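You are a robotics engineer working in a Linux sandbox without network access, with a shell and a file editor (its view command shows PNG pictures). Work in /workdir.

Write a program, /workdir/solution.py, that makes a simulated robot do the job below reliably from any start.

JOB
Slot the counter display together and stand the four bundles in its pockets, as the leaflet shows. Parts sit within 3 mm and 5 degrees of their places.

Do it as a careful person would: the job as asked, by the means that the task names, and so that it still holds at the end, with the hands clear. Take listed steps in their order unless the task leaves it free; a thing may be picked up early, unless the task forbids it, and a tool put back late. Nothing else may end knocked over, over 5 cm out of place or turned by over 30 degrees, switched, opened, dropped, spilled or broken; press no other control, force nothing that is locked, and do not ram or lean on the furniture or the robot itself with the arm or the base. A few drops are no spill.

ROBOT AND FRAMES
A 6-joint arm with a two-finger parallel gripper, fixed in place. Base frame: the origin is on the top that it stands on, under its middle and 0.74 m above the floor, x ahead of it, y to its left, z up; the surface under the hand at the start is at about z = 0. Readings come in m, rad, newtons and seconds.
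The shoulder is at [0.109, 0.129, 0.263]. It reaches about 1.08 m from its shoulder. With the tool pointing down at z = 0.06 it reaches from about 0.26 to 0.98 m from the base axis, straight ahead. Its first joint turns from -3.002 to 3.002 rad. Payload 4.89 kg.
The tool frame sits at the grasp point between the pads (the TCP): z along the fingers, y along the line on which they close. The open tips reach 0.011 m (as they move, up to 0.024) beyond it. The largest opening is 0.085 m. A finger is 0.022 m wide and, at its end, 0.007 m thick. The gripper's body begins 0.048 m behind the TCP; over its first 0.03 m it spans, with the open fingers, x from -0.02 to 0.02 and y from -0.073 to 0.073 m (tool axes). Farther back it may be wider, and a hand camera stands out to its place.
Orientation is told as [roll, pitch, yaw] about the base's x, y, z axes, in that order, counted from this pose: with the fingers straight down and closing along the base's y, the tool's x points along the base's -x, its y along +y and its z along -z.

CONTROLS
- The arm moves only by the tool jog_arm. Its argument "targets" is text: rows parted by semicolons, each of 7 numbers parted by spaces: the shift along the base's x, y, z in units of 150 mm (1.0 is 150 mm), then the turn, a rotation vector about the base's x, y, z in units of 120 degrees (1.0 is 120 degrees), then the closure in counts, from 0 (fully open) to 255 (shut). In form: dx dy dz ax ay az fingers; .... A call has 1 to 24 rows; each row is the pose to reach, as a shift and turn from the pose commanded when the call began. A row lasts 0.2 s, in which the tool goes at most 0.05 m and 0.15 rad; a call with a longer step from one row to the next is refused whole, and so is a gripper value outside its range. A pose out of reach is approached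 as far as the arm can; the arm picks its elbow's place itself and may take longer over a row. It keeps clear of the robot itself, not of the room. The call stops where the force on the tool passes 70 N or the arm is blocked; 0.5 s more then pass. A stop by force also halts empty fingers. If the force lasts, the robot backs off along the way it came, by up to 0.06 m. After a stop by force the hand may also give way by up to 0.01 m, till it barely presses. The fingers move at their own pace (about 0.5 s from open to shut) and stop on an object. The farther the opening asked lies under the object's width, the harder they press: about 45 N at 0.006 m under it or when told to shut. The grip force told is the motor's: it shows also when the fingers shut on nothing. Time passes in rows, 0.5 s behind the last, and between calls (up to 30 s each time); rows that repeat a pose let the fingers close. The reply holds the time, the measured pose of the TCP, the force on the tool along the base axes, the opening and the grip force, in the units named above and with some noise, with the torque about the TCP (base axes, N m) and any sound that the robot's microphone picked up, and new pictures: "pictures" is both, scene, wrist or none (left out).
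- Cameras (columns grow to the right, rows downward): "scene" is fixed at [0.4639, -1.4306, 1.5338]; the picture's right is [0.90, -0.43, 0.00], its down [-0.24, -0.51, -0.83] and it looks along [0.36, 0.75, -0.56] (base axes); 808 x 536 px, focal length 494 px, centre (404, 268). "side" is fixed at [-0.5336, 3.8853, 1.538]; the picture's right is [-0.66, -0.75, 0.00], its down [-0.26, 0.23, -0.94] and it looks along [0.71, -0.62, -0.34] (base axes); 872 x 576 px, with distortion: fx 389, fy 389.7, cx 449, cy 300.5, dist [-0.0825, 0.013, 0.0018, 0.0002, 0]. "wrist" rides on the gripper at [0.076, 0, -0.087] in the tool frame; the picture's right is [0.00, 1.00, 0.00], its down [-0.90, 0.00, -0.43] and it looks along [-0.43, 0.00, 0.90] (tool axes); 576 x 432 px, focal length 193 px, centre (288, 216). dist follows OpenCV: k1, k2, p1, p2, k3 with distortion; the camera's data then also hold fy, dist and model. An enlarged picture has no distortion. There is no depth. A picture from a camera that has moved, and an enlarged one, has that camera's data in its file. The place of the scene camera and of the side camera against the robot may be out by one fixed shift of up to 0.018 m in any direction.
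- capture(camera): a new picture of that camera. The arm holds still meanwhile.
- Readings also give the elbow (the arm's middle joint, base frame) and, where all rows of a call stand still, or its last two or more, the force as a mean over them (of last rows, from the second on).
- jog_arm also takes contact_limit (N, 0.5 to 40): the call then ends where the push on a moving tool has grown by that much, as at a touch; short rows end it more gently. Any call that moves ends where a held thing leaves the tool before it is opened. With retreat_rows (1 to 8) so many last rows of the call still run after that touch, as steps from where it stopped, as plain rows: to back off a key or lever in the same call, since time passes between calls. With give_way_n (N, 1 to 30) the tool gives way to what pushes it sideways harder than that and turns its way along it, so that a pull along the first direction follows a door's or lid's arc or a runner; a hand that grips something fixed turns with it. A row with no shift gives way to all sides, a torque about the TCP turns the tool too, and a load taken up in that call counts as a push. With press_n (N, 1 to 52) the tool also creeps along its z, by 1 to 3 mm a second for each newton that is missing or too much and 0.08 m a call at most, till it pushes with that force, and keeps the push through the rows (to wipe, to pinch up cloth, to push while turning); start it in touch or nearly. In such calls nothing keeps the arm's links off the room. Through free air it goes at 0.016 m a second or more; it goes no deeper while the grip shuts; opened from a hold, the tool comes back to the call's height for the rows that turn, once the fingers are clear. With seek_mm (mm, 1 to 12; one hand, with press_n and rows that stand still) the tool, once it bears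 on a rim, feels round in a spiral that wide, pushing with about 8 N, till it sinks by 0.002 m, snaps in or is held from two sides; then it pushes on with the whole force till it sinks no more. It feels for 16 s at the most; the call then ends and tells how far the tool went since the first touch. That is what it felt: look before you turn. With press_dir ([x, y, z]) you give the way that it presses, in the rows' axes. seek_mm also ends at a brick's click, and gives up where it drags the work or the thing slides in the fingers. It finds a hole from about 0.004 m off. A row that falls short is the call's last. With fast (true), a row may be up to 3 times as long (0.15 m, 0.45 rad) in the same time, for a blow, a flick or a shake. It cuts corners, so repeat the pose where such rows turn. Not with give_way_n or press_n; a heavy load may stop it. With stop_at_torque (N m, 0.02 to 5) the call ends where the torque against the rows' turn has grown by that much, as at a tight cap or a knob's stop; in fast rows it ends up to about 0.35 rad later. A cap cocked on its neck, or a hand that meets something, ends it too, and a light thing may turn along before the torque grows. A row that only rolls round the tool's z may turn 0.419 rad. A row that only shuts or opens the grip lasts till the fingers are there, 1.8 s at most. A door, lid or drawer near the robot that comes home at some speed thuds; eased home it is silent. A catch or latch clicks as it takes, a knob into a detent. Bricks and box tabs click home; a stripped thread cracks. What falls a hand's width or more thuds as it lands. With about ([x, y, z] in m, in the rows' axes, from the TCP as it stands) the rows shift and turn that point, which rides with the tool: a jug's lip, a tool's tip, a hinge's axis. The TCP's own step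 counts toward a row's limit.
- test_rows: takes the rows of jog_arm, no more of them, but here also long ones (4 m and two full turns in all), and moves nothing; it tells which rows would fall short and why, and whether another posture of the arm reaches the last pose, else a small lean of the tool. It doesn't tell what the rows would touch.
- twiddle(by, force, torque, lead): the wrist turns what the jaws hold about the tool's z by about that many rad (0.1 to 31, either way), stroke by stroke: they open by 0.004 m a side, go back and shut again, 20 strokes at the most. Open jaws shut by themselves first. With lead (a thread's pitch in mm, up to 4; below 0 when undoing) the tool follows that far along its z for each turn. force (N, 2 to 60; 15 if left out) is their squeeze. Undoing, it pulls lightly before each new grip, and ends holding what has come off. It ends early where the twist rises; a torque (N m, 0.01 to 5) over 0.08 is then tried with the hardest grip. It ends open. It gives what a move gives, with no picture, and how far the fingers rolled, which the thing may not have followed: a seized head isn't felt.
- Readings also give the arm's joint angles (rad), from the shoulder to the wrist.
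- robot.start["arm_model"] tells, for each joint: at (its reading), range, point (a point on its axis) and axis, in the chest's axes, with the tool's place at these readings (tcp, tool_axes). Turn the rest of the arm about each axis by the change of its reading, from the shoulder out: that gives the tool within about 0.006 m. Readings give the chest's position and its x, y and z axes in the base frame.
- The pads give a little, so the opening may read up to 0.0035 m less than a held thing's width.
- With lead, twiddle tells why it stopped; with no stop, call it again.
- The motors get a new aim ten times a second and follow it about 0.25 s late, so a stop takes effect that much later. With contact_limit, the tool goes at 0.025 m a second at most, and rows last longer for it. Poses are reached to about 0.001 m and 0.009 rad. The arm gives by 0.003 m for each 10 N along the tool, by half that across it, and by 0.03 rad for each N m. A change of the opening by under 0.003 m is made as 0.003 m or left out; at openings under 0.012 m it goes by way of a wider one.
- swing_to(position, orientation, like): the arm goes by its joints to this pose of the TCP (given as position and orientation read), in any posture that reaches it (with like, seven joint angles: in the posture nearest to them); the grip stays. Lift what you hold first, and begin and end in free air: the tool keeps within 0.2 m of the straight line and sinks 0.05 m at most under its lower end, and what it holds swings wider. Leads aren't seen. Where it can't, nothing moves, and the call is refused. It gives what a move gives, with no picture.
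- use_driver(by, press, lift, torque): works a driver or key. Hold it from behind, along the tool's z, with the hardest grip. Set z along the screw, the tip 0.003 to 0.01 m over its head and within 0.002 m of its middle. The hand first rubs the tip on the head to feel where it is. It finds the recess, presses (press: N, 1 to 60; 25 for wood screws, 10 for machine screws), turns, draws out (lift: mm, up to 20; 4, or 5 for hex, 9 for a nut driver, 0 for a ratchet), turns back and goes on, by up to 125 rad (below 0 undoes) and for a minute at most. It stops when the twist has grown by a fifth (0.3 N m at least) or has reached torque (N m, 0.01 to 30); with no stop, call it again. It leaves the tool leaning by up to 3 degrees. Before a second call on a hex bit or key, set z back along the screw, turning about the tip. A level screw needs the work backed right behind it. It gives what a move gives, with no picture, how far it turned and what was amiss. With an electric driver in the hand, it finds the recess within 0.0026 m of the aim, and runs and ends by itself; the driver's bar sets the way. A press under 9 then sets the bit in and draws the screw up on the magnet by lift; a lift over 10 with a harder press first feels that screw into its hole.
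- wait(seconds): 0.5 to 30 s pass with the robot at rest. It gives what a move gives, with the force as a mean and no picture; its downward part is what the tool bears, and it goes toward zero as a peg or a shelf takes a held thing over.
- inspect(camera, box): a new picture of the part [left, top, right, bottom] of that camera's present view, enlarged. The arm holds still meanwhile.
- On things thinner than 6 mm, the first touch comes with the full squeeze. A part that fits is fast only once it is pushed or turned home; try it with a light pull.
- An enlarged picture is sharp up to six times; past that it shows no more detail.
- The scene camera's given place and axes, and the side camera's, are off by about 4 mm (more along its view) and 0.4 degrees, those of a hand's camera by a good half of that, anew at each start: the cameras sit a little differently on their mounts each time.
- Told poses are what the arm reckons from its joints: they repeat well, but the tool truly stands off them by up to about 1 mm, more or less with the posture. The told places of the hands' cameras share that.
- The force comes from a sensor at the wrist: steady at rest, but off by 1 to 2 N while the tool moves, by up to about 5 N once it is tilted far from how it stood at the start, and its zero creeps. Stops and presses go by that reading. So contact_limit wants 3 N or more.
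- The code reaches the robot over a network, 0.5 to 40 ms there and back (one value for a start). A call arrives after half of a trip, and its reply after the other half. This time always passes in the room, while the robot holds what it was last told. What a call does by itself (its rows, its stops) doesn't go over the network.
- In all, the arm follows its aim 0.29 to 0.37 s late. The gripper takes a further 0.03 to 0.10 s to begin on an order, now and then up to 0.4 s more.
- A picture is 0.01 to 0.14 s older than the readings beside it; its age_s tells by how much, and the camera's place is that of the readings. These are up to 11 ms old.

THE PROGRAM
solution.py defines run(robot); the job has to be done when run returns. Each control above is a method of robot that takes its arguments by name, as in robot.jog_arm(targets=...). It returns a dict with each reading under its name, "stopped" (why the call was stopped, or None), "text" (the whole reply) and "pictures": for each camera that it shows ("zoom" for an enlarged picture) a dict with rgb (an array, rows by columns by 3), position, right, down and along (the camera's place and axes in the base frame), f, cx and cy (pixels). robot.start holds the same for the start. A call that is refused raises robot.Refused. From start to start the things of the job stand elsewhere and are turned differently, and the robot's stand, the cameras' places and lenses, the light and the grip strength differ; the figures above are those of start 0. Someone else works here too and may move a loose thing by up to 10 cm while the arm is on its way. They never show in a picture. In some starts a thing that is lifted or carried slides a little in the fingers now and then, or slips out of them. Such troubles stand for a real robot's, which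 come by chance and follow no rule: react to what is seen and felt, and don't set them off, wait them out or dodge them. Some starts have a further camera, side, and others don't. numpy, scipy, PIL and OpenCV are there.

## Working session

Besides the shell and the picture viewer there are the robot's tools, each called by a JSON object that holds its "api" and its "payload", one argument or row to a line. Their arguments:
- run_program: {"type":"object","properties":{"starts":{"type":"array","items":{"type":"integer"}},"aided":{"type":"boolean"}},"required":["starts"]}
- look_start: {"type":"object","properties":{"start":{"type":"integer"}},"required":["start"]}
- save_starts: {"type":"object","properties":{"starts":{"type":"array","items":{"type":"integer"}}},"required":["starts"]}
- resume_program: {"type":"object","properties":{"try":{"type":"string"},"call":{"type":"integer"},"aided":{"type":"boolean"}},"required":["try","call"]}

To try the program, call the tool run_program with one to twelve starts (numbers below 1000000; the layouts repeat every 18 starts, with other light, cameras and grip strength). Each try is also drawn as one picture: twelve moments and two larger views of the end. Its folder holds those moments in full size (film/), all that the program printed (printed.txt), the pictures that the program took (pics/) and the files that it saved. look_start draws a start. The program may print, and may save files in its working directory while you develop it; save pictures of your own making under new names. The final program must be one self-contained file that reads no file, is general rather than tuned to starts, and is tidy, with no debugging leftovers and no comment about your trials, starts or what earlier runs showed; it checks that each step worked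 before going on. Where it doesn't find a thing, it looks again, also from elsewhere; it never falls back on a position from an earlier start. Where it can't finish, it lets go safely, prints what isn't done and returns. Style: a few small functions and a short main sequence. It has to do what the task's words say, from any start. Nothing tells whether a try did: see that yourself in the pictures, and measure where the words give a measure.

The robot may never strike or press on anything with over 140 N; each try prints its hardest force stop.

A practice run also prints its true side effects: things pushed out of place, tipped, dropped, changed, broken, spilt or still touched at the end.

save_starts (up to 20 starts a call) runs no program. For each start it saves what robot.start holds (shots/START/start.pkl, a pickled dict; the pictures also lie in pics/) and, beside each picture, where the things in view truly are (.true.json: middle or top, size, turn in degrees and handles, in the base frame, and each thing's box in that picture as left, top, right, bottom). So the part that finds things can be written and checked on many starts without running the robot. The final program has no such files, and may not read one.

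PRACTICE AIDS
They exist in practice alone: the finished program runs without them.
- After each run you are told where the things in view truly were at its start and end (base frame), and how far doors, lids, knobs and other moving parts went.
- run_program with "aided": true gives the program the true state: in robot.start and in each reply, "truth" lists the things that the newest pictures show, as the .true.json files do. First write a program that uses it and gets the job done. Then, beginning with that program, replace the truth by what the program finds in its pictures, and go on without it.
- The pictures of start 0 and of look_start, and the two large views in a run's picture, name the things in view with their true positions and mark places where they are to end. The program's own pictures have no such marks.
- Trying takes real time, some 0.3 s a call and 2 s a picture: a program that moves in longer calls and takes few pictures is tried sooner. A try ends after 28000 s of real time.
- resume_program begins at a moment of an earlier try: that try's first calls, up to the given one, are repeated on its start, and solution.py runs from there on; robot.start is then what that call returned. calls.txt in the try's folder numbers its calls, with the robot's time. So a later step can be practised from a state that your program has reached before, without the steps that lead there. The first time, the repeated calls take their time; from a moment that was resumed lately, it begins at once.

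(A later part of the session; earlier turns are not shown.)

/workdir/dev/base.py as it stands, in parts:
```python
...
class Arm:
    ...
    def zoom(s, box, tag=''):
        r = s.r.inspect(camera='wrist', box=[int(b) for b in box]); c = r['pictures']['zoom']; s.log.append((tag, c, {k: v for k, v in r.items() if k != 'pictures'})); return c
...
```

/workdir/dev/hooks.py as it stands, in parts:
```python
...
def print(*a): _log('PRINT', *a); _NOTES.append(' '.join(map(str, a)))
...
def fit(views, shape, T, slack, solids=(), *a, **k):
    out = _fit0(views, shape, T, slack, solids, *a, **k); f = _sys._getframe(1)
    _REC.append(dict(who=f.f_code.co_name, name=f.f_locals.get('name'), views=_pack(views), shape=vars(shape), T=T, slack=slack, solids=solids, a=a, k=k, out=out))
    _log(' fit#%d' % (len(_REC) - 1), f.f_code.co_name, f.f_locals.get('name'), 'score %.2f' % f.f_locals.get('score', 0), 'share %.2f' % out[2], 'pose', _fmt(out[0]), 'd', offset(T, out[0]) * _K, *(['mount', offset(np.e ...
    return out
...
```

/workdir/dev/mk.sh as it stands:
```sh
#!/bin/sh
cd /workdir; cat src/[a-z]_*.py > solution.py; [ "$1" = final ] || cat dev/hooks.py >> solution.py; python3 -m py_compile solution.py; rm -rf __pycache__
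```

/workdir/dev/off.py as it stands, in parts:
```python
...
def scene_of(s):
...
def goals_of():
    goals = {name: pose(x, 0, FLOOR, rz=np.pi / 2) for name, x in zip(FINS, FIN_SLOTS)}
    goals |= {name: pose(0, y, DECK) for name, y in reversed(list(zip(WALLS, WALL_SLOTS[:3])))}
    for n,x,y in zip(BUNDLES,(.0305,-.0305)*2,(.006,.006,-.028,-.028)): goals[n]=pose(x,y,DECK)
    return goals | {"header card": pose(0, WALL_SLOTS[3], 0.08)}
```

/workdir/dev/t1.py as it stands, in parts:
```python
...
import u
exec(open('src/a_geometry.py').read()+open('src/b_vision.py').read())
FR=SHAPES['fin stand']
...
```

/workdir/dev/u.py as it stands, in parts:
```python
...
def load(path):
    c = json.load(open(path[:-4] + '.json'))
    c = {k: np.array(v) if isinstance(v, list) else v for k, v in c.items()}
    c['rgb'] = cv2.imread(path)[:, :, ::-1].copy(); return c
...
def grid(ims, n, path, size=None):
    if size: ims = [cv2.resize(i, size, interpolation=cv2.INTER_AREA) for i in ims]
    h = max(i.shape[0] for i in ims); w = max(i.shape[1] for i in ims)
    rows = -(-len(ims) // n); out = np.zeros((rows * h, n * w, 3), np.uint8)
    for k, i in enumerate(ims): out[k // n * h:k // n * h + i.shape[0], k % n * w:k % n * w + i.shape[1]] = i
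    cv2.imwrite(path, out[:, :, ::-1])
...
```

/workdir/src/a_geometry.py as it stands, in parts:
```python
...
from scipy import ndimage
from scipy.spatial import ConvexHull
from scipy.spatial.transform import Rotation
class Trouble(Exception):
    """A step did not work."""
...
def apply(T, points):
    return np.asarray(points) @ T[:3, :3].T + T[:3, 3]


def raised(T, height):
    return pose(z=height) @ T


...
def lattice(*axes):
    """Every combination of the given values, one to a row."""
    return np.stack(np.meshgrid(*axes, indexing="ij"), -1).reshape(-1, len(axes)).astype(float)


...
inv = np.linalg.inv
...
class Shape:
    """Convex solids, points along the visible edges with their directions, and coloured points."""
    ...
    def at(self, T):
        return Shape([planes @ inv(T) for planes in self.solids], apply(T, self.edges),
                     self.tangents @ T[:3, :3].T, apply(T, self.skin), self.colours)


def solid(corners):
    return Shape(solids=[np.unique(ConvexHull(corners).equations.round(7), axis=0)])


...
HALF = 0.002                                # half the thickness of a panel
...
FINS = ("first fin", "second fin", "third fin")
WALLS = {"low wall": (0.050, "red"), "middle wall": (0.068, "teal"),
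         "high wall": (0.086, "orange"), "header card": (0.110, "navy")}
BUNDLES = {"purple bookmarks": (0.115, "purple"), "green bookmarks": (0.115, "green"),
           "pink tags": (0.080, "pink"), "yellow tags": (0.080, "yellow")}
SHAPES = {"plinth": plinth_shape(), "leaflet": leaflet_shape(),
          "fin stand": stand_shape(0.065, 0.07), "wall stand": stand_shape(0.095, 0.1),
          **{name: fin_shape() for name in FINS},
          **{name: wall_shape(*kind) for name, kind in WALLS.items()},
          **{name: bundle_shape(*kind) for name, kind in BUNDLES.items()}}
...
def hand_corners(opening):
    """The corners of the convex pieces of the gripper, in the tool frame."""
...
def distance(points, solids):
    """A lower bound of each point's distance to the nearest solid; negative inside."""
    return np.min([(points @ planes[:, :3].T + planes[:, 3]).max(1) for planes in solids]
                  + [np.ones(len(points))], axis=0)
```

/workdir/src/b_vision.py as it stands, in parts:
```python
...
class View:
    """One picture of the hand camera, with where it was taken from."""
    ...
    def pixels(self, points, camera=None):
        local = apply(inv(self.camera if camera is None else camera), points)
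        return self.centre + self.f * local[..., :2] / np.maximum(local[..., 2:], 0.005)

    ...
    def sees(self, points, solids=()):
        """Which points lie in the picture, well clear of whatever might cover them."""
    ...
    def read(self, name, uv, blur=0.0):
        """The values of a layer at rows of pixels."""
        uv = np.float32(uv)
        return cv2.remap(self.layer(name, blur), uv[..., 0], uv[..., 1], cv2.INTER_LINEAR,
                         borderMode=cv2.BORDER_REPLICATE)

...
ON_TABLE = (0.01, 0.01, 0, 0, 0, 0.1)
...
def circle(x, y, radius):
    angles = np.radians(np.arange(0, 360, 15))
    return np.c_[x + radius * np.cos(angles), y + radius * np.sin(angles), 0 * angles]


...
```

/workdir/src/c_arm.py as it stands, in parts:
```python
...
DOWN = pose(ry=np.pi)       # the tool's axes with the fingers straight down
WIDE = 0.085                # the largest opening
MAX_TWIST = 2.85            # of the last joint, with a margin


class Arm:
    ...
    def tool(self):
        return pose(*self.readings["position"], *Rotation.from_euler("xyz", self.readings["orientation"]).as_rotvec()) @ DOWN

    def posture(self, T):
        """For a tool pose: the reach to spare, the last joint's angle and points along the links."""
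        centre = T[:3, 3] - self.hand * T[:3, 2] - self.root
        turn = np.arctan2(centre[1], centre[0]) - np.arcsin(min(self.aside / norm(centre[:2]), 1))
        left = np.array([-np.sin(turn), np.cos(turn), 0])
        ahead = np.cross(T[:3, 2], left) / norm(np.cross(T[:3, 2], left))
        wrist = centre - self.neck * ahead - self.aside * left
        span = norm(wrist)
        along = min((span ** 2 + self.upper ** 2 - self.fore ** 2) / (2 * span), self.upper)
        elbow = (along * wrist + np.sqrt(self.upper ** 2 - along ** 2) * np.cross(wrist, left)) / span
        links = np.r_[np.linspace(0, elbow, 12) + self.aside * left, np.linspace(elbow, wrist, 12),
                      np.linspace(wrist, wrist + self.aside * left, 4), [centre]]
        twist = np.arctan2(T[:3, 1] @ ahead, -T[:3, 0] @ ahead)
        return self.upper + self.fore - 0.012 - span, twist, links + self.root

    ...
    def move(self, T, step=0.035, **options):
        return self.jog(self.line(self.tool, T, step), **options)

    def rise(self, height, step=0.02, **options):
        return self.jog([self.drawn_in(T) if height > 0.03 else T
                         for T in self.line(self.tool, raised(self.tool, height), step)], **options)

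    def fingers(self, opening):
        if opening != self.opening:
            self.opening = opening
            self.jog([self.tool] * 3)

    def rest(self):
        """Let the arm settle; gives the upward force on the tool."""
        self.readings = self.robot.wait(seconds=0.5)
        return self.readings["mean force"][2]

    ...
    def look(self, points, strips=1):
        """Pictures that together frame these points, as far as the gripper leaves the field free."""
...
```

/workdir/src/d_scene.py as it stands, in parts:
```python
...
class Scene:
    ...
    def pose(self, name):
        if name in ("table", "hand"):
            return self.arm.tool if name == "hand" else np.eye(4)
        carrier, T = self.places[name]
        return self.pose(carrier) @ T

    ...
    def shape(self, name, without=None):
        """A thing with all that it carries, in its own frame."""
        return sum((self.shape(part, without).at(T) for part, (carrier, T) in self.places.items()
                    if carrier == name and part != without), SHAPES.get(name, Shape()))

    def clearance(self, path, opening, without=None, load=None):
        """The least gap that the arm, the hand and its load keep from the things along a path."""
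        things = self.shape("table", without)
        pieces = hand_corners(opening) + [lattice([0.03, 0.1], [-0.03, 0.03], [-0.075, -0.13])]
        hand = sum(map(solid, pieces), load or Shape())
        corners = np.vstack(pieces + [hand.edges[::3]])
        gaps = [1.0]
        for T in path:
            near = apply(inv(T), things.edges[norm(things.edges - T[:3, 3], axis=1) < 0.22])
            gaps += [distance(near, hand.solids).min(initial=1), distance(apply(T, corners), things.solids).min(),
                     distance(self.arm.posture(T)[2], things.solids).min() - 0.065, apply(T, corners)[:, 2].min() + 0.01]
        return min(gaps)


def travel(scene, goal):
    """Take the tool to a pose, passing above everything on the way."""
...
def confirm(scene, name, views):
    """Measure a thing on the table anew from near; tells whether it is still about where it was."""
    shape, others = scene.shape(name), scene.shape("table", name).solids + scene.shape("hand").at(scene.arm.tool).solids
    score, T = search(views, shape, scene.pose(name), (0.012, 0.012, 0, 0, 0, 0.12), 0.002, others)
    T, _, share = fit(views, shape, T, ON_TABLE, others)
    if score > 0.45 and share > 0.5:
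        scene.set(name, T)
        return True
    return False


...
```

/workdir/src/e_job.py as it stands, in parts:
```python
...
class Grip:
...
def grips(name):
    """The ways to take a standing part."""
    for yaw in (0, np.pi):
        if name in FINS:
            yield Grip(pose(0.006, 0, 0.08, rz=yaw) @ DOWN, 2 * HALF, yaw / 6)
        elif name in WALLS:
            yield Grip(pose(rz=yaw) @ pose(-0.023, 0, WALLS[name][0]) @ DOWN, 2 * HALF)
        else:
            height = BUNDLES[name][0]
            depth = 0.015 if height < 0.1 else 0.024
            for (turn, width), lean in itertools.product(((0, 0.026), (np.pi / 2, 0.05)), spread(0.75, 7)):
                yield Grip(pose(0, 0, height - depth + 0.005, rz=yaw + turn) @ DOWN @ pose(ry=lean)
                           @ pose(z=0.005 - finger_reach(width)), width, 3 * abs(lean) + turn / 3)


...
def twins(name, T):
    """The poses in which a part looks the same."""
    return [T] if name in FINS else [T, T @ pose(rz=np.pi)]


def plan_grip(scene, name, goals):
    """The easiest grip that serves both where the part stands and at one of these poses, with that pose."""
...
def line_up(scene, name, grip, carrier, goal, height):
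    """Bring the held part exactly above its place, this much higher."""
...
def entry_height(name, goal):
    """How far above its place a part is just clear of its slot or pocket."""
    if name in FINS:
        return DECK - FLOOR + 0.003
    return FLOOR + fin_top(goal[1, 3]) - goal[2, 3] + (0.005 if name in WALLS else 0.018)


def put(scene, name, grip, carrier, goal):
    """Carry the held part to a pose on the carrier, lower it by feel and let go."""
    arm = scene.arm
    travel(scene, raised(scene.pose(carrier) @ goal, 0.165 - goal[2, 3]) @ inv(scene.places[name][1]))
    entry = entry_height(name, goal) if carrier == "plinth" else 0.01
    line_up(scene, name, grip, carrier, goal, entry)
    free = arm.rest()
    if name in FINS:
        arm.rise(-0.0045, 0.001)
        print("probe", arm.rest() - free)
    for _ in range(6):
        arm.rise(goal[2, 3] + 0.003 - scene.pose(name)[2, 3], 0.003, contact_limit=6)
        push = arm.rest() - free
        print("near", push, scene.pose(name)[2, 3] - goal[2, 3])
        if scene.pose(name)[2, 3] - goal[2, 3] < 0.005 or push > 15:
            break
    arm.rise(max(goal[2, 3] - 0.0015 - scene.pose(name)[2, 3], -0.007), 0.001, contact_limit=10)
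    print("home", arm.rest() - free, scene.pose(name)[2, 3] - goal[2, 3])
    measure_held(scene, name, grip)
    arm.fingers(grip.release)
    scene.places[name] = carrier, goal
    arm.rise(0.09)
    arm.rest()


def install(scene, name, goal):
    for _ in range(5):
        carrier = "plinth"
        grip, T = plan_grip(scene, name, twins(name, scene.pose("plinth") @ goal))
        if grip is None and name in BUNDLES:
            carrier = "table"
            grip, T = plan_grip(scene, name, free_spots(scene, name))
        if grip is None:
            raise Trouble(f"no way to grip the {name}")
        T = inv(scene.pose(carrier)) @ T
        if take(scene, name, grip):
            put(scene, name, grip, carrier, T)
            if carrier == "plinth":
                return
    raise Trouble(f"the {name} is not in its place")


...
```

```bash
cd /workdir && cat > dev/lg.sh <<'E'
#!/bin/sh
# lg.sh run from to : compact log
awk -v a=$2 -v b=$3 '{n=substr($1,2)+0} n>=a && n<=b' /workdir/runs/$1/log.txt | sed -e 's/EVENT \["stopped in row \([0-9]*\): the force on the tool changed.*/STOP \1/' -e 's/  */ /g' -e 's/, / /g' -e "s/{'contact_limit': \([0-9]*\)}/cl\1/" -e 's/ t [0-9.]* / /' | grep -v "> measure_held" | cut -c1-${4:-190}
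E
chmod +x dev/lg.sh; dev/lg.sh 010_start2 214 227; echo; dev/lg.sh 010_start14 190 228 | grep -v "wait\|fit#" | head -40
```

```text
[214] . wait 1 [0.4683 -0.4206 0.1982] [0.0 -0.003 -0.665] F [0.0 0.0 -0.1] [0.01 0.01 0.01] o 0.004 18.1 
[215] fit#64 confirm plinth score 0.84 share 0.82 pose [ 472.22 -453.18 0. 0. 0. -37.83] d [ 0.18 -0.62 0. 0. 0. 0.03]
[217] fit#65 measure_held high wall score 0.72 share 1.00 pose [ 468.55 -420.71 198.31 -179.99 0.2 141.88] d [ 0.02 -0.01 -0.21 0.01 0.16 0.02]
[217] HELD high wall [ 0.54 0.2 -2.06 0.04 -0.08 -0.1 ]
[218] . jog_arm 1 [0.4684 -0.4218 0.1983] [0.005 0.004 -0.665] F [-0.7 0.6 0.3] [-0.07 -0.1 0.01] o 0.004 18.4 
[219] . wait 1 [0.4684 -0.4218 0.1983] [0.005 0.004 -0.665] F [-0.5 0.3 0.0] [-0.02 -0.07 0.01] o 0.004 18.0 
[220] fit#66 confirm plinth score 0.84 share 0.85 pose [ 472.3 -453.18 0. 0. 0. -37.86] d [ 0.07 -0.59 0. 0. 0. -0.03]
[222] fit#67 measure_held high wall score 0.69 share 1.00 pose [ 468.74 -421.67 198. 179.73 -0.24 141.87] d [-0.03 -0.05 0.41 0.01 0.2 0.03]
[222] HELD high wall [ 0.35 0.51 -1.76 0.05 -0.06 -0.07]
[223] . wait 1 [0.4684 -0.4218 0.1983] [0.005 0.004 -0.665] F [-0.3 0.5 0.1] [-0.06 -0.03 0.01] o 0.004 18.6 
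[224] . jog_arm 24 cl6 [0.4684 -0.4219 0.15] [0.005 0.002 -0.665] F [-0.6 0.7 -0.8] [0.06 0.02 0.02] o 0.004 17.9 STOP 19
[224] TRUTH high wall (0.487 -0.436 0.107) -38.0 0
[224] TRUTH side fin (0.521 -0.491 0.069) 52.0 1
[224] TRUTH side fin (0.473 -0.453 0.069) 52.0 1
[224] TRUTH side fin (0.424 -0.416 0.069) 52.0 1
[225] . wait 1 [0.4685 -0.422 0.1504] [0.005 0.002 -0.665] F [-0.5 0.7 -0.4] [0.05 0.03 0.02] o 0.004 18.1 
[225] PRINT near -1.02 0.038139206470552814
[226] . jog_arm 12 cl6 [0.4686 -0.4217 0.1497] [0.004 -0.002 -0.665] F [-0.4 0.4 -1.9] [-0.09 -0.04 0.01] o 0.004 17.8 STOP 3
[226] TRUTH side fin (0.425 -0.416 0.071) 52.0 2
[226] TRUTH side fin (0.473 -0.454 0.069) 52.0 2
[226] TRUTH side fin (0.521 -0.491 0.069) 52.0 2
[227] . wait 1 [0.4686 -0.4217 0.1497] [0.004 -0.002 -0.665] F [-0.4 0.9 -1.9] [-0.13 -0.03 0.01] o 0.004 18.5 
[227] PRINT near -2.2399999999999998 0.03752934625834409

[190] . jog_arm 1 [0.7072 -0.2664 0.0965] [-0.002 0.002 -1.986] F [-0.3 0.1 -0.1] [-0.02 -0.04 0.01] o 0.016 0.1 
[191] . jog_arm 3 [0.707 -0.2664 0.0965] [-0.003 0.002 -1.995] F [-0.9 0.2 0.3] [0.07 -0.05 0.01] o 0.004 19.0 
[191] TRUTH high wall (0.697 -0.288 0.053) 66.0 0
[192] . jog_arm 4 [0.7068 -0.2662 0.1215] [-0.002 0.002 -1.995] F [-0.5 -0.6 -0.1] [0.07 -0.09 -0.01] o 0.004 19.1 
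[192] TRUTH high wall (0.697 -0.288 0.078) 66.0 0
[192] > put high wall plinth
[193] . jog_arm 24 [0.4902 -0.4777 0.2509] [0.0 0.007 0.281] F [0.0 -0.2 -0.1] [0.02 -0.01 -0.02] o 0.004 18.8 
[193] TRUTH high wall (0.513 -0.471 0.208) -164.0 0
[194] > line_up high wall plinth 0.08649999999999995
[197] HELD high wall [ 0.24 -0.01 -5.95 -0. -0.61 -0.1 ]
[198] . jog_arm 4 [0.4912 -0.4775 0.195] [0.0 0.007 0.279] F [0.0 0.2 0.5] [-0.04 -0.01 0.01] o 0.004 18.7 
[198] TRUTH high wall (0.513 -0.471 0.149) -164.0 3
[199] TRUTH high wall (0.513 -0.471 0.148) -164.0 3
[202] HELD high wall [-0.76 0.07 -5.4 0. 2.19 -0.13]
[203] . jog_arm 1 [0.4909 -0.4773 0.1955] [0.0 -0.038 0.279] F [-0.4 0.0 -0.5] [-0.01 -0.06 0.01] o 0.004 18.6 
[203] TRUTH high wall (0.515 -0.47 0.15) -164.0 1
[204] TRUTH high wall (0.515 -0.471 0.15) -164.0 1
[207] HELD high wall [-0.78 0.15 -4.87 0.01 2.24 -0.15]
[209] . jog_arm 24 cl6 [0.4904 -0.4783 0.1246] [0.0 -0.037 0.279] F [-3.6 -1.4 3.3] [0.09 -0.06 0.02] o 0.004 19.5 
[209] TRUTH side fin (0.45 -0.466 0.069) -74.0 2
[209] TRUTH high wall (0.515 -0.471 0.079) -164.0 1
[209] TRUTH side fin (0.567 -0.432 0.069) -74.0 2
[209] TRUTH side fin (0.508 -0.449 0.069) -74.0 2
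[210] . jog_arm 4 cl6 [0.4901 -0.4784 0.1172] [0.0 -0.039 0.279] F [-1.5 -0.4 0.7] [-0.04 -0.04 0.01] o 0.004 19.3 STOP 4
[210] TRUTH side fin (0.449 -0.466 0.069) -74.0 2
[210] TRUTH side fin (0.567 -0.432 0.069) -74.0 1
[210] TRUTH high wall (0.514 -0.471 0.072) -164.0 1
[211] PRINT near 1.76 0.008346655040716518
[212] . jog_arm 2 cl6 [0.4901 -0.4785 0.1171] [0.0 -0.037 0.279] F [-1.5 -0.3 0.1] [0.0 -0.02 0.01] o 0.004 19.2 STOP 2
[213] PRINT near 1.09 0.008146655040716527
[214] . jog_arm 2 cl6 [0.4901 -0.4786 0.117] [0.0 -0.037 0.279] F [-2.5 -0.5 0.1] [-0.04 0.03 0.0] o 0.004 19.4 STOP 2
[214] TRUTH side fin (0.449 -0.466 0.069) -74.0 1
[214] TRUTH high wall (0.514 -0.472 0.072) -164.0 0
[214] TRUTH side fin (0.508 -0.449 0.069) -74.0 1
[215] TRUTH high wall (0.514 -0.472 0.072) -164.0 1
[215] PRINT near 0.73 0.007999987883792328
[216] . jog_arm 2 cl6 [0.4903 -0.4786 0.117] [0.0 -0.035 0.281] F [-3.7 -1.1 1.1] [0.03 0.08 0.02] o 0.004 19.8 STOP 2
[217] PRINT near 1.47 0.007799987883792336
[218] . jog_arm 2 cl6 [0.49 -0.4785 0.1167] [0.0 -0.036 0.279] F [-3.4 -0.6 1.5] [0.01 0.06 0.01] o 0.004 19.3 STOP 2
[218] TRUTH high wall (0.514 -0.472 0.071) -164.0 0
```

```bash
cd /workdir && ls runs/010_start2/pics | tail -6; ls runs/010_start2/film | tail -8; python3 - <<'E'
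import sys,glob; sys.path.insert(0,'dev'); import u
f=sorted(glob.glob('runs/010_start2/pics/*.png'))
u.grid([u.load(p)['rgb'] for p in f[-5:-2]+f[-2:]],3,'v/a.png')
E
```

```text
249_zoom.json
249_zoom.png
267_zoom.json
267_zoom.png
268_zoom.json
268_zoom.png
04_88s.png
05_104s.png
06_121s.png
07_144s.png
08_170s.png
09_206s.png
10_232s.png
11_268s.png
```

View /workdir/v/a.png

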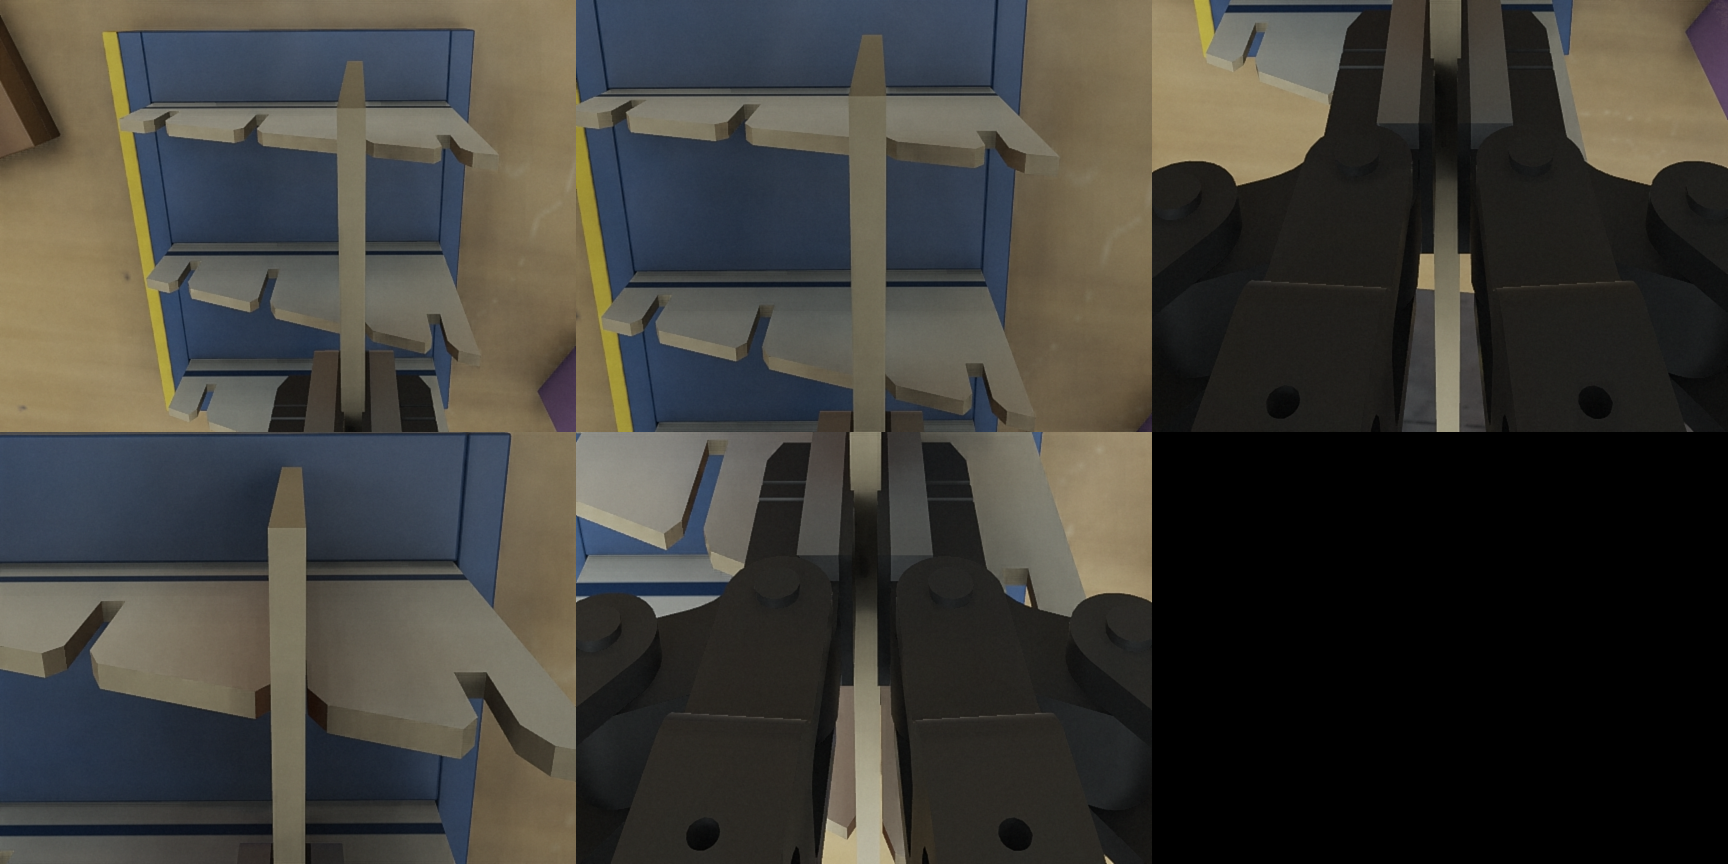

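```bash
cd /workdir && cat > solution.py <<'E'
def run(robot):
    for i in range(22):
        r=robot.jog_arm(targets='; '.join(['0 0 %.6f 0 0 0 255'%(-1/150)]*4))
        print(round(r['position'][2]*1000,1),r['mean force'],[l for l in r['text'].split('\n') if 'sound' in l or 'click' in l] or '',end='; ')
        if r['mean force'][2]>38: break
E
```

```text
(no output)
```

{"api": "resume_program", "payload": {
  "try": "010_start2",
  "call": 237,
  "aided": true
}}

```text
start 2: the program ran to its end; ended at 295 s after 22 calls; force stops 0; side effects: disp high is still touched; picture: runs/011_start2/film.png
truly, at the start (base frame, m): display plinth middle [0.47, -0.455, 0.014], turned -38.0 degrees; side fin middle [0.264, -0.597, 0.069], turned 159.0 degrees; side fin middle [0.28, -0.555, 0.069], turned 159.0 degrees; side fin middle [0.297, -0.514, 0.069], turned 159.0 degrees; low wall middle [0.745, -0.271, 0.035], turned 53.0 degrees; middle wall middle [0.705, -0.241, 0.044], turned 53.0 degrees; high wall middle [0.664, -0.211, 0.053], turned 53.0 degrees; header card middle [0.624, -0.181, 0.065], turned 53.0 degrees; gift tag bundle middle [0.511, -0.706, 0.04], turned -130.0 degrees; gift tag bundle middle [0.337, -0.775, 0.04], turned -160.0 degrees; bookmark bundle middle [0.372, -0.677, 0.058], turned 114.0 degrees; bookmark bundle middle [0.628, -0.386, 0.058], turned 112.0 degrees; display leaflet middle [0.332, -0.166, 0.133], turned 40.0 degrees; panel stand middle [0.684, -0.226, 0.013], turned 53.0 degrees
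truly, at the end (base frame, m): display plinth middle [0.47, -0.455, 0.014], turned -38.0 degrees; side fin middle [0.521, -0.491, 0.069], turned 52.0 degrees; side fin middle [0.473, -0.454, 0.069], turned 52.0 degrees; side fin middle [0.425, -0.416, 0.069], turned 52.0 degrees; low wall middle [0.745, -0.271, 0.035], turned 53.0 degrees; middle wall middle [0.705, -0.241, 0.044], turned 53.0 degrees; high wall middle [0.486, -0.436, 0.071], turned -38.0 degrees; header card middle [0.624, -0.181, 0.065], turned 53.0 degrees; gift tag bundle middle [0.511, -0.706, 0.04], turned -130.0 degrees; gift tag bundle middle [0.337, -0.775, 0.04], turned -160.0 degrees; bookmark bundle middle [0.372, -0.677, 0.058], turned 114.0 degrees; bookmark bundle middle [0.628, -0.386, 0.058], turned 112.0 degrees; panel stand middle [0.28, -0.556, 0.013], turned 159.0 degrees; display leaflet middle [0.332, -0.166, 0.133], turned 40.0 degrees; panel stand middle [0.684, -0.226, 0.013], turned 53.0 degrees
121.8 [-0.18, 0.68, 2.29] ; 121.7 [-0.59, 1.27, 4.55] ; 121.6 [-0.96, 1.74, 6.87] ; 121.1 [-1.29, 2.22, 8.8] ; 120.9 [-1.3, 2.29, 9.16] ; 119.1 [-1.57, 2.21, 7.7] ; 117.4 [-1.21, 2.04, 6.26] ; 117.3 [-1.28, 2.12, 6.9] ; 115.6 [-1.19, 2.09, 6.13] ; 114.4 [-2.28, 3.22, 7.23] ; 114.3 [-3.0, 4.18, 9.4] ; 114.2 [-3.46, 4.83, 11.63] ; 114.0 [-3.65, 5.0, 11.63] ; 113.9 [-4.03, 5.64, 14.12] ; 113.9 [-4.61, 6.38, 16.47] ; 113.9 [-4.76, 6.81, 19.14] ; 113.9 [-5.16, 7.46, 21.62] ; 113.8 [-5.6, 8.04, 24.05] ; 113.3 [-5.27, 8.18, 25.14] ; 112.7 [-5.18, 8.14, 25.17] ; 111.4 [-4.15, 7.25, 26.0] ; 111.3 [-1.93, 6.23, 26.02] ;
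```

```bash
cd /workdir && cat > dev/rec.py <<'E'
exec(open('dev/off.py').read())
import re
K=np.r_[1000,1000,1000,57.3,57.3,57.3]
class Run:
    def __init__(s,name):
        s.d='runs/'+name; s.rec=pickle.load(open(s.d+'/rec.pkl','rb'))
        calls=[int(l.split()[0]) for l in open(s.d+'/calls.txt') if l[0].isdigit() and l.split()[-1]=='inspect']
        pics=sorted(glob.glob(s.d+'/pics/*zoom.png'),key=lambda p:int(p.split('/')[-1].split('_')[0]))
        if len(calls)!=len(pics): print('pics',len(pics),'calls',len(calls))
        s.pic=dict(zip(calls,pics))
    def views(s,r):
        out=[]
        for v in r['views']:
            V=View(u.load(s.pic[v['n']]),np.eye(4),v['wood'],v['hand']); V.camera=v['camera']; V.tool=v['tool']; out.append(V)
        return out
    def get(s,k):
        r=s.rec[k]; return r,s.views(r),Shape(**r['shape'])
def draw(V,shape,T,solids=(),up=1,col=(255,0,0),im=None):
    if im is None: im=cv2.resize(V.rgb,None,fx=up,fy=up,interpolation=cv2.INTER_CUBIC)
    P=shape.at(T); seen=V.sees(P.edges,P.solids+list(solids))
    for p in (V.pixels(P.edges[seen])+.5)*up-.5: cv2.circle(im,tuple((p*16).round().astype(int)),20,col,-1,cv2.LINE_AA,4)
    return im
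if __name__=='__main__' and len(sys.argv)>2 and sys.argv[0].endswith('rec.py'):
    R=Run(sys.argv[1]); ims=[]
    for k in map(int,sys.argv[2:]):
        r,V,sh=R.get(k); ims+=[draw(v,sh,r['out'][0],r['solids']) for v in V]
    u.grid(ims,min(len(ims),2 if len(ims)<5 else 3),'v/a.png',None if len(ims)<5 else (480,360))
E
grep "fit#.*measure_held high" runs/010_start14/log.txt | cut -c1-60; python3 dev/rec.py 010_start14 54 58
```

```text
[197]  fit#59 measure_held high wall score 0.57 share 0.85 p
[202]  fit#61 measure_held high wall score 0.61 share 0.85 p
[207]  fit#63 measure_held high wall score 0.61 share 0.85 p
[225]  fit#64 measure_held high wall score 0.64 share 0.89 p
```

```bash
cd /workdir && python3 dev/rec.py 010_start14 59 63
```

```text
(no output)
```

View /workdir/v/a.png

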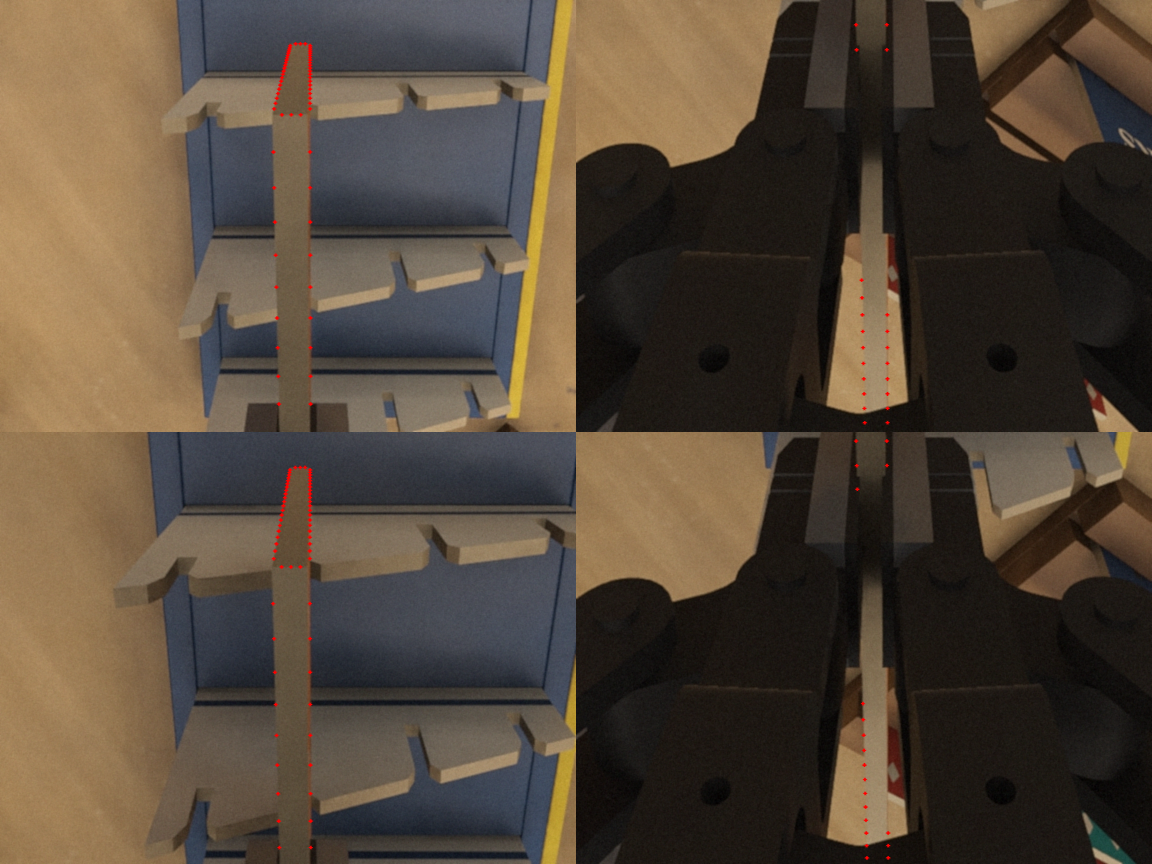

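```bash
cd /workdir && python3 - <<'E'
s=open('src/e_job.py').read()
s=s.replace("""            yield Grip(pose(rz=yaw) @ pose(-0.023, 0, WALLS[name][0]) @ DOWN, 2 * HALF)""",
"""            height = WALLS[name][0]
            yield Grip(pose(rz=yaw) @ pose(-0.021, 0, height + (0.004 if height < 0.08 else -0.004)) @ DOWN, 2 * HALF)""")
a=s.index("def put("); b=s.index("def install(")
s=s[:a]+'''def lower(scene, name, goal, height, limit):
    """Lower the held part to this height over its place, rocking it where it catches; tells whether it got there."""
    arm = scene.arm
    for along, across in ((0, 0), (0, 0), (1, 1), (-2, -2), (0, 2), (2, -2), (-1, 1)):
        if along or across:
            arm.move(scene.pose(name) @ pose(0.001 * along, 0.0006 * across) @ inv(scene.places[name][1]))
        arm.rise(goal[2, 3] + height - scene.pose(name)[2, 3], 0.003, contact_limit=limit)
        print("near", arm.readings["wrist_force"][2], scene.pose(name)[2, 3] - goal[2, 3])
        if scene.pose(name)[2, 3] < goal[2, 3] + height + 0.001:
            return True
    return False


def put(scene, name, grip, carrier, goal):
    """Carry the held part to a pose on the carrier, lower it by feel and let go."""
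    arm = scene.arm
    travel(scene, raised(scene.pose(carrier) @ goal, 0.165 - goal[2, 3]) @ inv(scene.places[name][1]))
    entry = entry_height(name, goal) if carrier == "plinth" else 0.02
    for _ in range(3):
        line_up(scene, name, grip, carrier, goal, entry)
        if lower(scene, name, goal, 0.012 if name in FINS else 0.017, 5 if name in BUNDLES else 8):
            break
        arm.rise(goal[2, 3] + entry - scene.pose(name)[2, 3], 0.005)
    else:
        raise Trouble(f"the {name} does not go in")
    arm.rise(goal[2, 3] - 0.008 - scene.pose(name)[2, 3], 0.002, contact_limit=4 if name in BUNDLES else 18)
    print("home", arm.rest(), scene.pose(name)[2, 3] - goal[2, 3])
    arm.fingers(grip.release)
    scene.places[name] = carrier, goal
    arm.rise(0.09)
    arm.rest()
    arm.look(SHAPES[name].at(scene.pose(name)).edges)


'''+s[b:]
s=s.replace("(0.005 if name in WALLS else 0.018)","(0.012 if name in WALLS else 0.018)")
open('src/e_job.py','w').write(s)
s=open('src/d_scene.py').read()
s=s.replace("""    T, _, share = fit(views, shape, T, ON_TABLE, others)
    if score""","""    T, _, share = fit(views, SHAPES[name] + Shape(shape.solids) if name == "plinth" else shape, T, ON_TABLE, others)
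    if score""")
open('src/d_scene.py','w').write(s)
E
cat > dev/t3.py <<'E'
exec(open('dev/off.py').read())
for s in range(18):
    sc=scene_of(s); G=goals_of(); out=[]
    for n,g in G.items():
        try: sc.pose(n)
        except KeyError: out.append('?'); sc.places[n]=('plinth',g); continue
        grip,T=plan_grip(sc,n,twins(n,sc.pose('plinth')@g))
        out.append('NONE' if grip is None else 'ok' if n not in BUNDLES else '%d/%d'%(grip.width*1000,np.degrees(np.arccos(-grip.tool[2,2]))))
        sc.places[n]=('plinth',g)
    print(s,*out)
E
python3 dev/t3.py
```

```text
0 ok ok ok ok ok ok 26/0 26/0 50/14 50/0 ok
1 ok ok ok ok ok ok NONE NONE NONE NONE ok
2 ok ok ok ok ok ok 26/0 26/0 NONE NONE ok
3 ok NONE NONE ok ok ok 26/14 26/14 50/0 NONE ok
4 ok ok ok ok ok ok 50/14 50/14 NONE NONE ok
5 ok ok NONE ok ok ok 26/0 26/28 NONE 50/0 ok
6 ok ok ok ok ok ok 26/0 26/14 NONE 50/0 ok
7 ok ok ok ok ok ok 26/0 26/14 50/14 NONE ok
8 ok ok ok ok ok ok 26/0 26/0 NONE NONE ok
9 ok ok ok ok ok ok 50/28 50/14 50/0 50/0 ok
10 ok ok ok ok ok NONE 26/0 26/14 NONE NONE ok
11 ok ok ok ok ok ok 26/0 26/14 50/0 50/0 ok
12 ok ok ok ok ok ok 50/14 26/14 50/14 NONE ok
13 NONE NONE ok ok ok NONE 50/14 NONE NONE ? ok
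14 ok ok ok ok ok ok 26/28 50/28 50/14 50/14 ok
15 ok NONE NONE ok ok ok NONE NONE NONE NONE ok
16 ok ok ok ok ok ok 26/28 26/0 NONE 50/0 ok
17 NONE NONE NONE ok ok ok NONE NONE 50/0 50/0 ok
```

```bash
cd /workdir && cat > dev/t4.py <<'E'
exec(open('dev/off.py').read())
def why(sc,n,T,opening):
    arm=sc.arm; things=sc.shape('table',n)
    pieces = hand_corners(opening) + [lattice([0.03, 0.1], [-0.03, 0.03], [-0.075, -0.13])]
    near=apply(inv(T),things.edges)
    g=np.minimum([distance(near,solid(p).solids).min() for p in pieces],[distance(apply(T,p),things.solids).min() for p in pieces])
    L=distance(arm.posture(T)[2], things.solids)-.065
    return 'sp %.0f/%.0f tw %.1f hand %.0f#%d link %.0f#%d'%(arm.posture(T)[0]*1000,arm.posture(raised(T,.1))[0]*1000,arm.posture(T)[1],g.min()*1000,g.argmin(),L.min()*1000,L.argmin())
for a in sys.argv[1:]:
    s,k=map(int,a.split(':')); sc=scene_of(s); G=goals_of(); N=list(G)
    for n in N[:k]: sc.places[n]=('plinth',G[n])
    n=N[k]; print('==',s,n)
    for g in grips(n):
        if g.tool[2,2]>-.999: continue
        print(int(g.width*1000),'pick',why(sc,n,sc.pose(n)@g.tool,g.approach),'| put',' | '.join(why(sc,n,W@g.tool,g.release) for W in twins(n,sc.pose('plinth')@G[n])[:1]))
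E
python3 dev/t4.py 2:8 3:1 5:2 10:5 13:0 15:1 17:0 17:6 15:6
```

```text
== 2 pink tags
26 pick sp 75/59 tw 1.1 hand 75#8 link -24#6 | put sp 263/237 tw -0.4 hand -7#5 link 28#8
50 pick sp 75/60 tw -0.5 hand 68#2 link -24#6 | put sp 264/238 tw -2.0 hand 2#5 link 26#8
26 pick sp 75/59 tw -2.0 hand 80#5 link -24#6 | put sp 263/237 tw 2.7 hand -7#2 link 28#8
50 pick sp 75/60 tw 2.7 hand 68#5 link -24#6 | put sp 264/238 tw 1.2 hand 2#2 link 26#8
== 3 second fin
4 pick sp 203/184 tw 2.6 hand 4#4 link 3#17 | put sp 251/229 tw -1.8 hand 16#4 link 30#15
4 pick sp 203/184 tw -0.5 hand 4#1 link 3#17 | put sp 251/229 tw 1.4 hand 16#1 link 30#15
== 5 third fin
4 pick sp 80/63 tw 2.2 hand 25#4 link -3#9 | put sp 168/150 tw -1.1 hand 16#4 link 34#12
4 pick sp 80/63 tw -0.9 hand 25#1 link -3#9 | put sp 168/150 tw 2.1 hand 16#1 link 34#12
== 10 low wall
4 pick sp 166/151 tw -1.5 hand 14#0 link 3#6 | put sp 279/258 tw 2.4 hand 2#4 link 10#7
4 pick sp 152/138 tw 1.7 hand 14#3 link 4#7 | put sp 315/292 tw -0.8 hand 2#1 link 17#7
== 13 first fin
4 pick sp 242/221 tw 2.4 hand 4#4 link 3#18 | put sp 260/239 tw 2.4 hand 38#0 link 19#8
4 pick sp 242/221 tw -0.7 hand 4#1 link 3#18 | put sp 260/239 tw -0.7 hand 38#0 link 19#8
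== 15 second fin
4 pick sp 313/290 tw 2.0 hand 4#4 link -5#5 | put sp 337/313 tw -1.1 hand 16#4 link 17#6
4 pick sp 313/290 tw -1.2 hand 4#1 link -5#5 | put sp 337/313 tw 2.1 hand 16#1 link 17#6
== 17 first fin
4 pick sp 205/186 tw 3.1 hand 4#4 link -4#5 | put sp 301/278 tw -1.2 hand 38#0 link 14#7
4 pick sp 205/186 tw -0.0 hand 4#1 link -4#5 | put sp 301/278 tw 1.9 hand 38#0 link 14#7
== 17 purple bookmarks
26 pick sp 146/125 tw 3.1 hand 27#2 link -14#5 | put sp 213/185 tw 0.3 hand 6#3 link 12#6
50 pick sp 147/126 tw 1.5 hand 15#4 link -14#5 | put sp 213/186 tw -1.3 hand 6#0 link 11#6
26 pick sp 146/125 tw -0.1 hand 27#5 link -14#5 | put sp 213/185 tw -2.8 hand 6#0 link 12#6
50 pick sp 147/126 tw -1.6 hand 15#1 link -14#5 | put sp 213/186 tw 1.9 hand 6#0 link 11#6
== 15 purple bookmarks
26 pick sp 78/59 tw 0.9 hand 44#1 link -35#4 | put sp 304/270 tw 0.5 hand 6#3 link 18#7
50 pick sp 79/59 tw -0.7 hand 56#5 link -35#4 | put sp 304/272 tw -1.1 hand 6#0 link 19#7
26 pick sp 78/59 tw -2.2 hand 44#4 link -35#4 | put sp 304/270 tw -2.7 hand 6#0 link 18#7
50 pick sp 79/59 tw 2.5 hand 56#2 link -35#4 | put sp 304/272 tw 2.0 hand 6#0 link 19#7
```

```bash
cd /workdir && python3 - <<'E'
s=open('src/c_arm.py').read()
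s=s.replace("np.linspace(0, elbow, 12) + self.aside * left, np.linspace(elbow, wrist, 12),","np.linspace(0, elbow, 20) + self.aside * left, np.linspace(elbow, wrist, 20),")
s=s.replace("MAX_TWIST = 2.85            # of the last joint, with a margin","MAX_TWIST = 2.85            # of the last joint, with a margin\nLINK_RADII = np.repeat([0.052, 0.042], [20, 25])")
open('src/c_arm.py','w').write(s)
s=open('src/d_scene.py').read()
s=s.replace("""                     distance(self.arm.posture(T)[2], things.solids).min() - 0.065, apply(T, corners)[:, 2].min() + 0.01]""",
"""                     min(tree.query(self.arm.posture(T)[2])[0] - LINK_RADII), apply(T, corners)[:, 2].min() + 0.01]""")
s=s.replace("        gaps = [1.0]\n","        gaps, tree = [1.0], KDTree(things.edges)\n")
open('src/d_scene.py','w').write(s)
s=open('src/a_geometry.py').read()
s=s.replace("import ConvexHull","import ConvexHull, KDTree")
open('src/a_geometry.py','w').write(s)
s=open('dev/t4.py').read()
s=s.replace("L=distance(arm.posture(T)[2], things.solids)-.065","L=KDTree(things.edges).query(arm.posture(T)[2])[0]-LINK_RADII")
open('dev/t4.py','w').write(s)
s=open('dev/t3.py').read()
s=s.replace("        sc.places[n]=('plinth',g)\n    print","        if grip: out[-1]+='(%.0f)'%(1000*min(KDTree(sc.shape('table',n).edges).query(sc.arm.posture(sc.pose(n)@grip.tool)[2])[0]-LINK_RADII))\n        sc.places[n]=('plinth',g)\n    print")
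open('dev/t3.py','w').write(s)
E
python3 dev/t3.py; python3 - <<'E'
import pickle,numpy as np
s=pickle.load(open('/workdir/shots/15/start.pkl','rb')); m=s['arm_model']
for k in m: print(k,np.round(m[k],3).tolist() if not isinstance(m[k],str) else m[k])
print(s['chest position'])
E
```

```text
0 ok(174) ok(174) ok(186) ok(177) ok(184) ok(196) 26/0(241) 26/0(183) 50/14(211) 50/0(189) ok(217)
1 ok(129) ok(124) ok(114) ok(169) ok(162) ok(146) 50/28(18) 26/14(79) 50/0(79) 50/0(78) ok(154)
2 ok(113) ok(105) ok(98) ok(175) ok(162) ok(145) 26/0(88) 26/0(150) 50/0(57) 50/0(55) ok(144)
3 ok(79) ok(83) ok(94) ok(173) ok(162) ok(144) 26/0(107) 26/0(87) 50/0(146) NONE ok(167)
4 ok(82) ok(79) ok(81) ok(174) ok(158) ok(136) 26/0(87) 26/0(84) 50/0(97) NONE ok(176)
5 ok(138) ok(125) ok(109) ok(171) ok(161) ok(137) 26/0(103) 26/0(70) 50/14(72) 50/0(118) ok(170)
6 ok(117) ok(118) ok(111) ok(139) ok(162) ok(143) 26/0(101) 26/0(84) 50/0(51) 50/0(109) ok(110)
7 ok(127) ok(142) ok(158) ok(128) ok(143) ok(146) 26/0(135) 26/0(82) 50/0(121) NONE ok(105)
8 ok(93) ok(86) ok(80) ok(177) ok(160) ok(138) 26/0(75) 26/0(135) 50/0(61) 50/0(16) ok(175)
9 ok(168) ok(158) ok(148) ok(141) ok(162) ok(150) 26/0(73) 26/0(91) 50/0(119) 50/0(107) ok(112)
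10 ok(71) ok(66) ok(62) ok(124) ok(109) ok(90) 26/0(56) 26/0(71) 50/0(38) 50/0(43) ok(141)
11 ok(174) ok(174) ok(222) ok(177) ok(162) ok(149) 26/0(254) 26/14(192) 50/0(206) 50/0(272) ok(264)
12 ok(134) ok(148) ok(163) ok(149) ok(149) ok(126) 26/0(111) 26/14(111) 50/0(131) 50/14(52) ok(138)
13 ok(95) ok(91) ok(88) ok(138) ok(120) ok(98) 26/0(75) 26/0(46) 50/0(75) ? ok(157)
14 ok(116) ok(121) ok(126) ok(172) ok(162) ok(147) 26/0(85) 26/0(87) 50/0(88) 50/0(116) ok(163)
15 ok(55) ok(50) ok(45) ok(121) ok(139) ok(127) 26/0(19) 26/0(31) 50/0(52) 50/0(27) ok(95)
16 ok(121) ok(136) ok(138) ok(167) ok(162) ok(151) 26/0(77) 26/0(90) 50/0(80) 50/0(145) ok(158)
17 ok(62) ok(60) ok(57) ok(153) ok(142) ok(127) 26/0(45) 26/0(33) 50/0(48) 50/0(66) ok(165)
at [-0.817, -0.036, 0.0, 1.973, 1.939, 1.569, -0.817]
range [[-2.967, 2.967], [-1.658, 1.955], [0.0, 0.0], [0.035, 2.862], [-1.152, 4.765], [-2.967, 2.967], [-3.054, 3.054]]
point [[0.06, 0.0, 0.0], [0.161, 0.094, 0.0], [0.161, 0.094, 0.0], [0.055, 0.016, 0.425], [0.305, -0.251, 0.284], [0.398, -0.164, 0.284], [0.466, -0.237, 0.184]]
axis [[0.0, 0.0, 1.0], [0.729, 0.684, 0.0], [0.0, 0.0, 0.0], [0.729, 0.684, 0.0], [-0.729, -0.684, 0.0], [-0.684, 0.729, -0.001], [0.002, 0.0, -1.0]]Traceback (most recent call last):
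  File "<stdin>", line 3, in <module>
    return _wrapfunc(a, 'round', decimals=decimals, out=out)
    return _wrapit(obj, method, *args, **kwds)
    result = getattr(arr, method)(*args, **kwds)
numpy._core._exceptions._UFuncOutputCastingError: Cannot cast ufunc 'multiply' output from dtype('float64') to dtype('bool') with casting rule 'same_kind'
```

```bash
cd /workdir && dev/mk.sh
```

```text
(no output)
```

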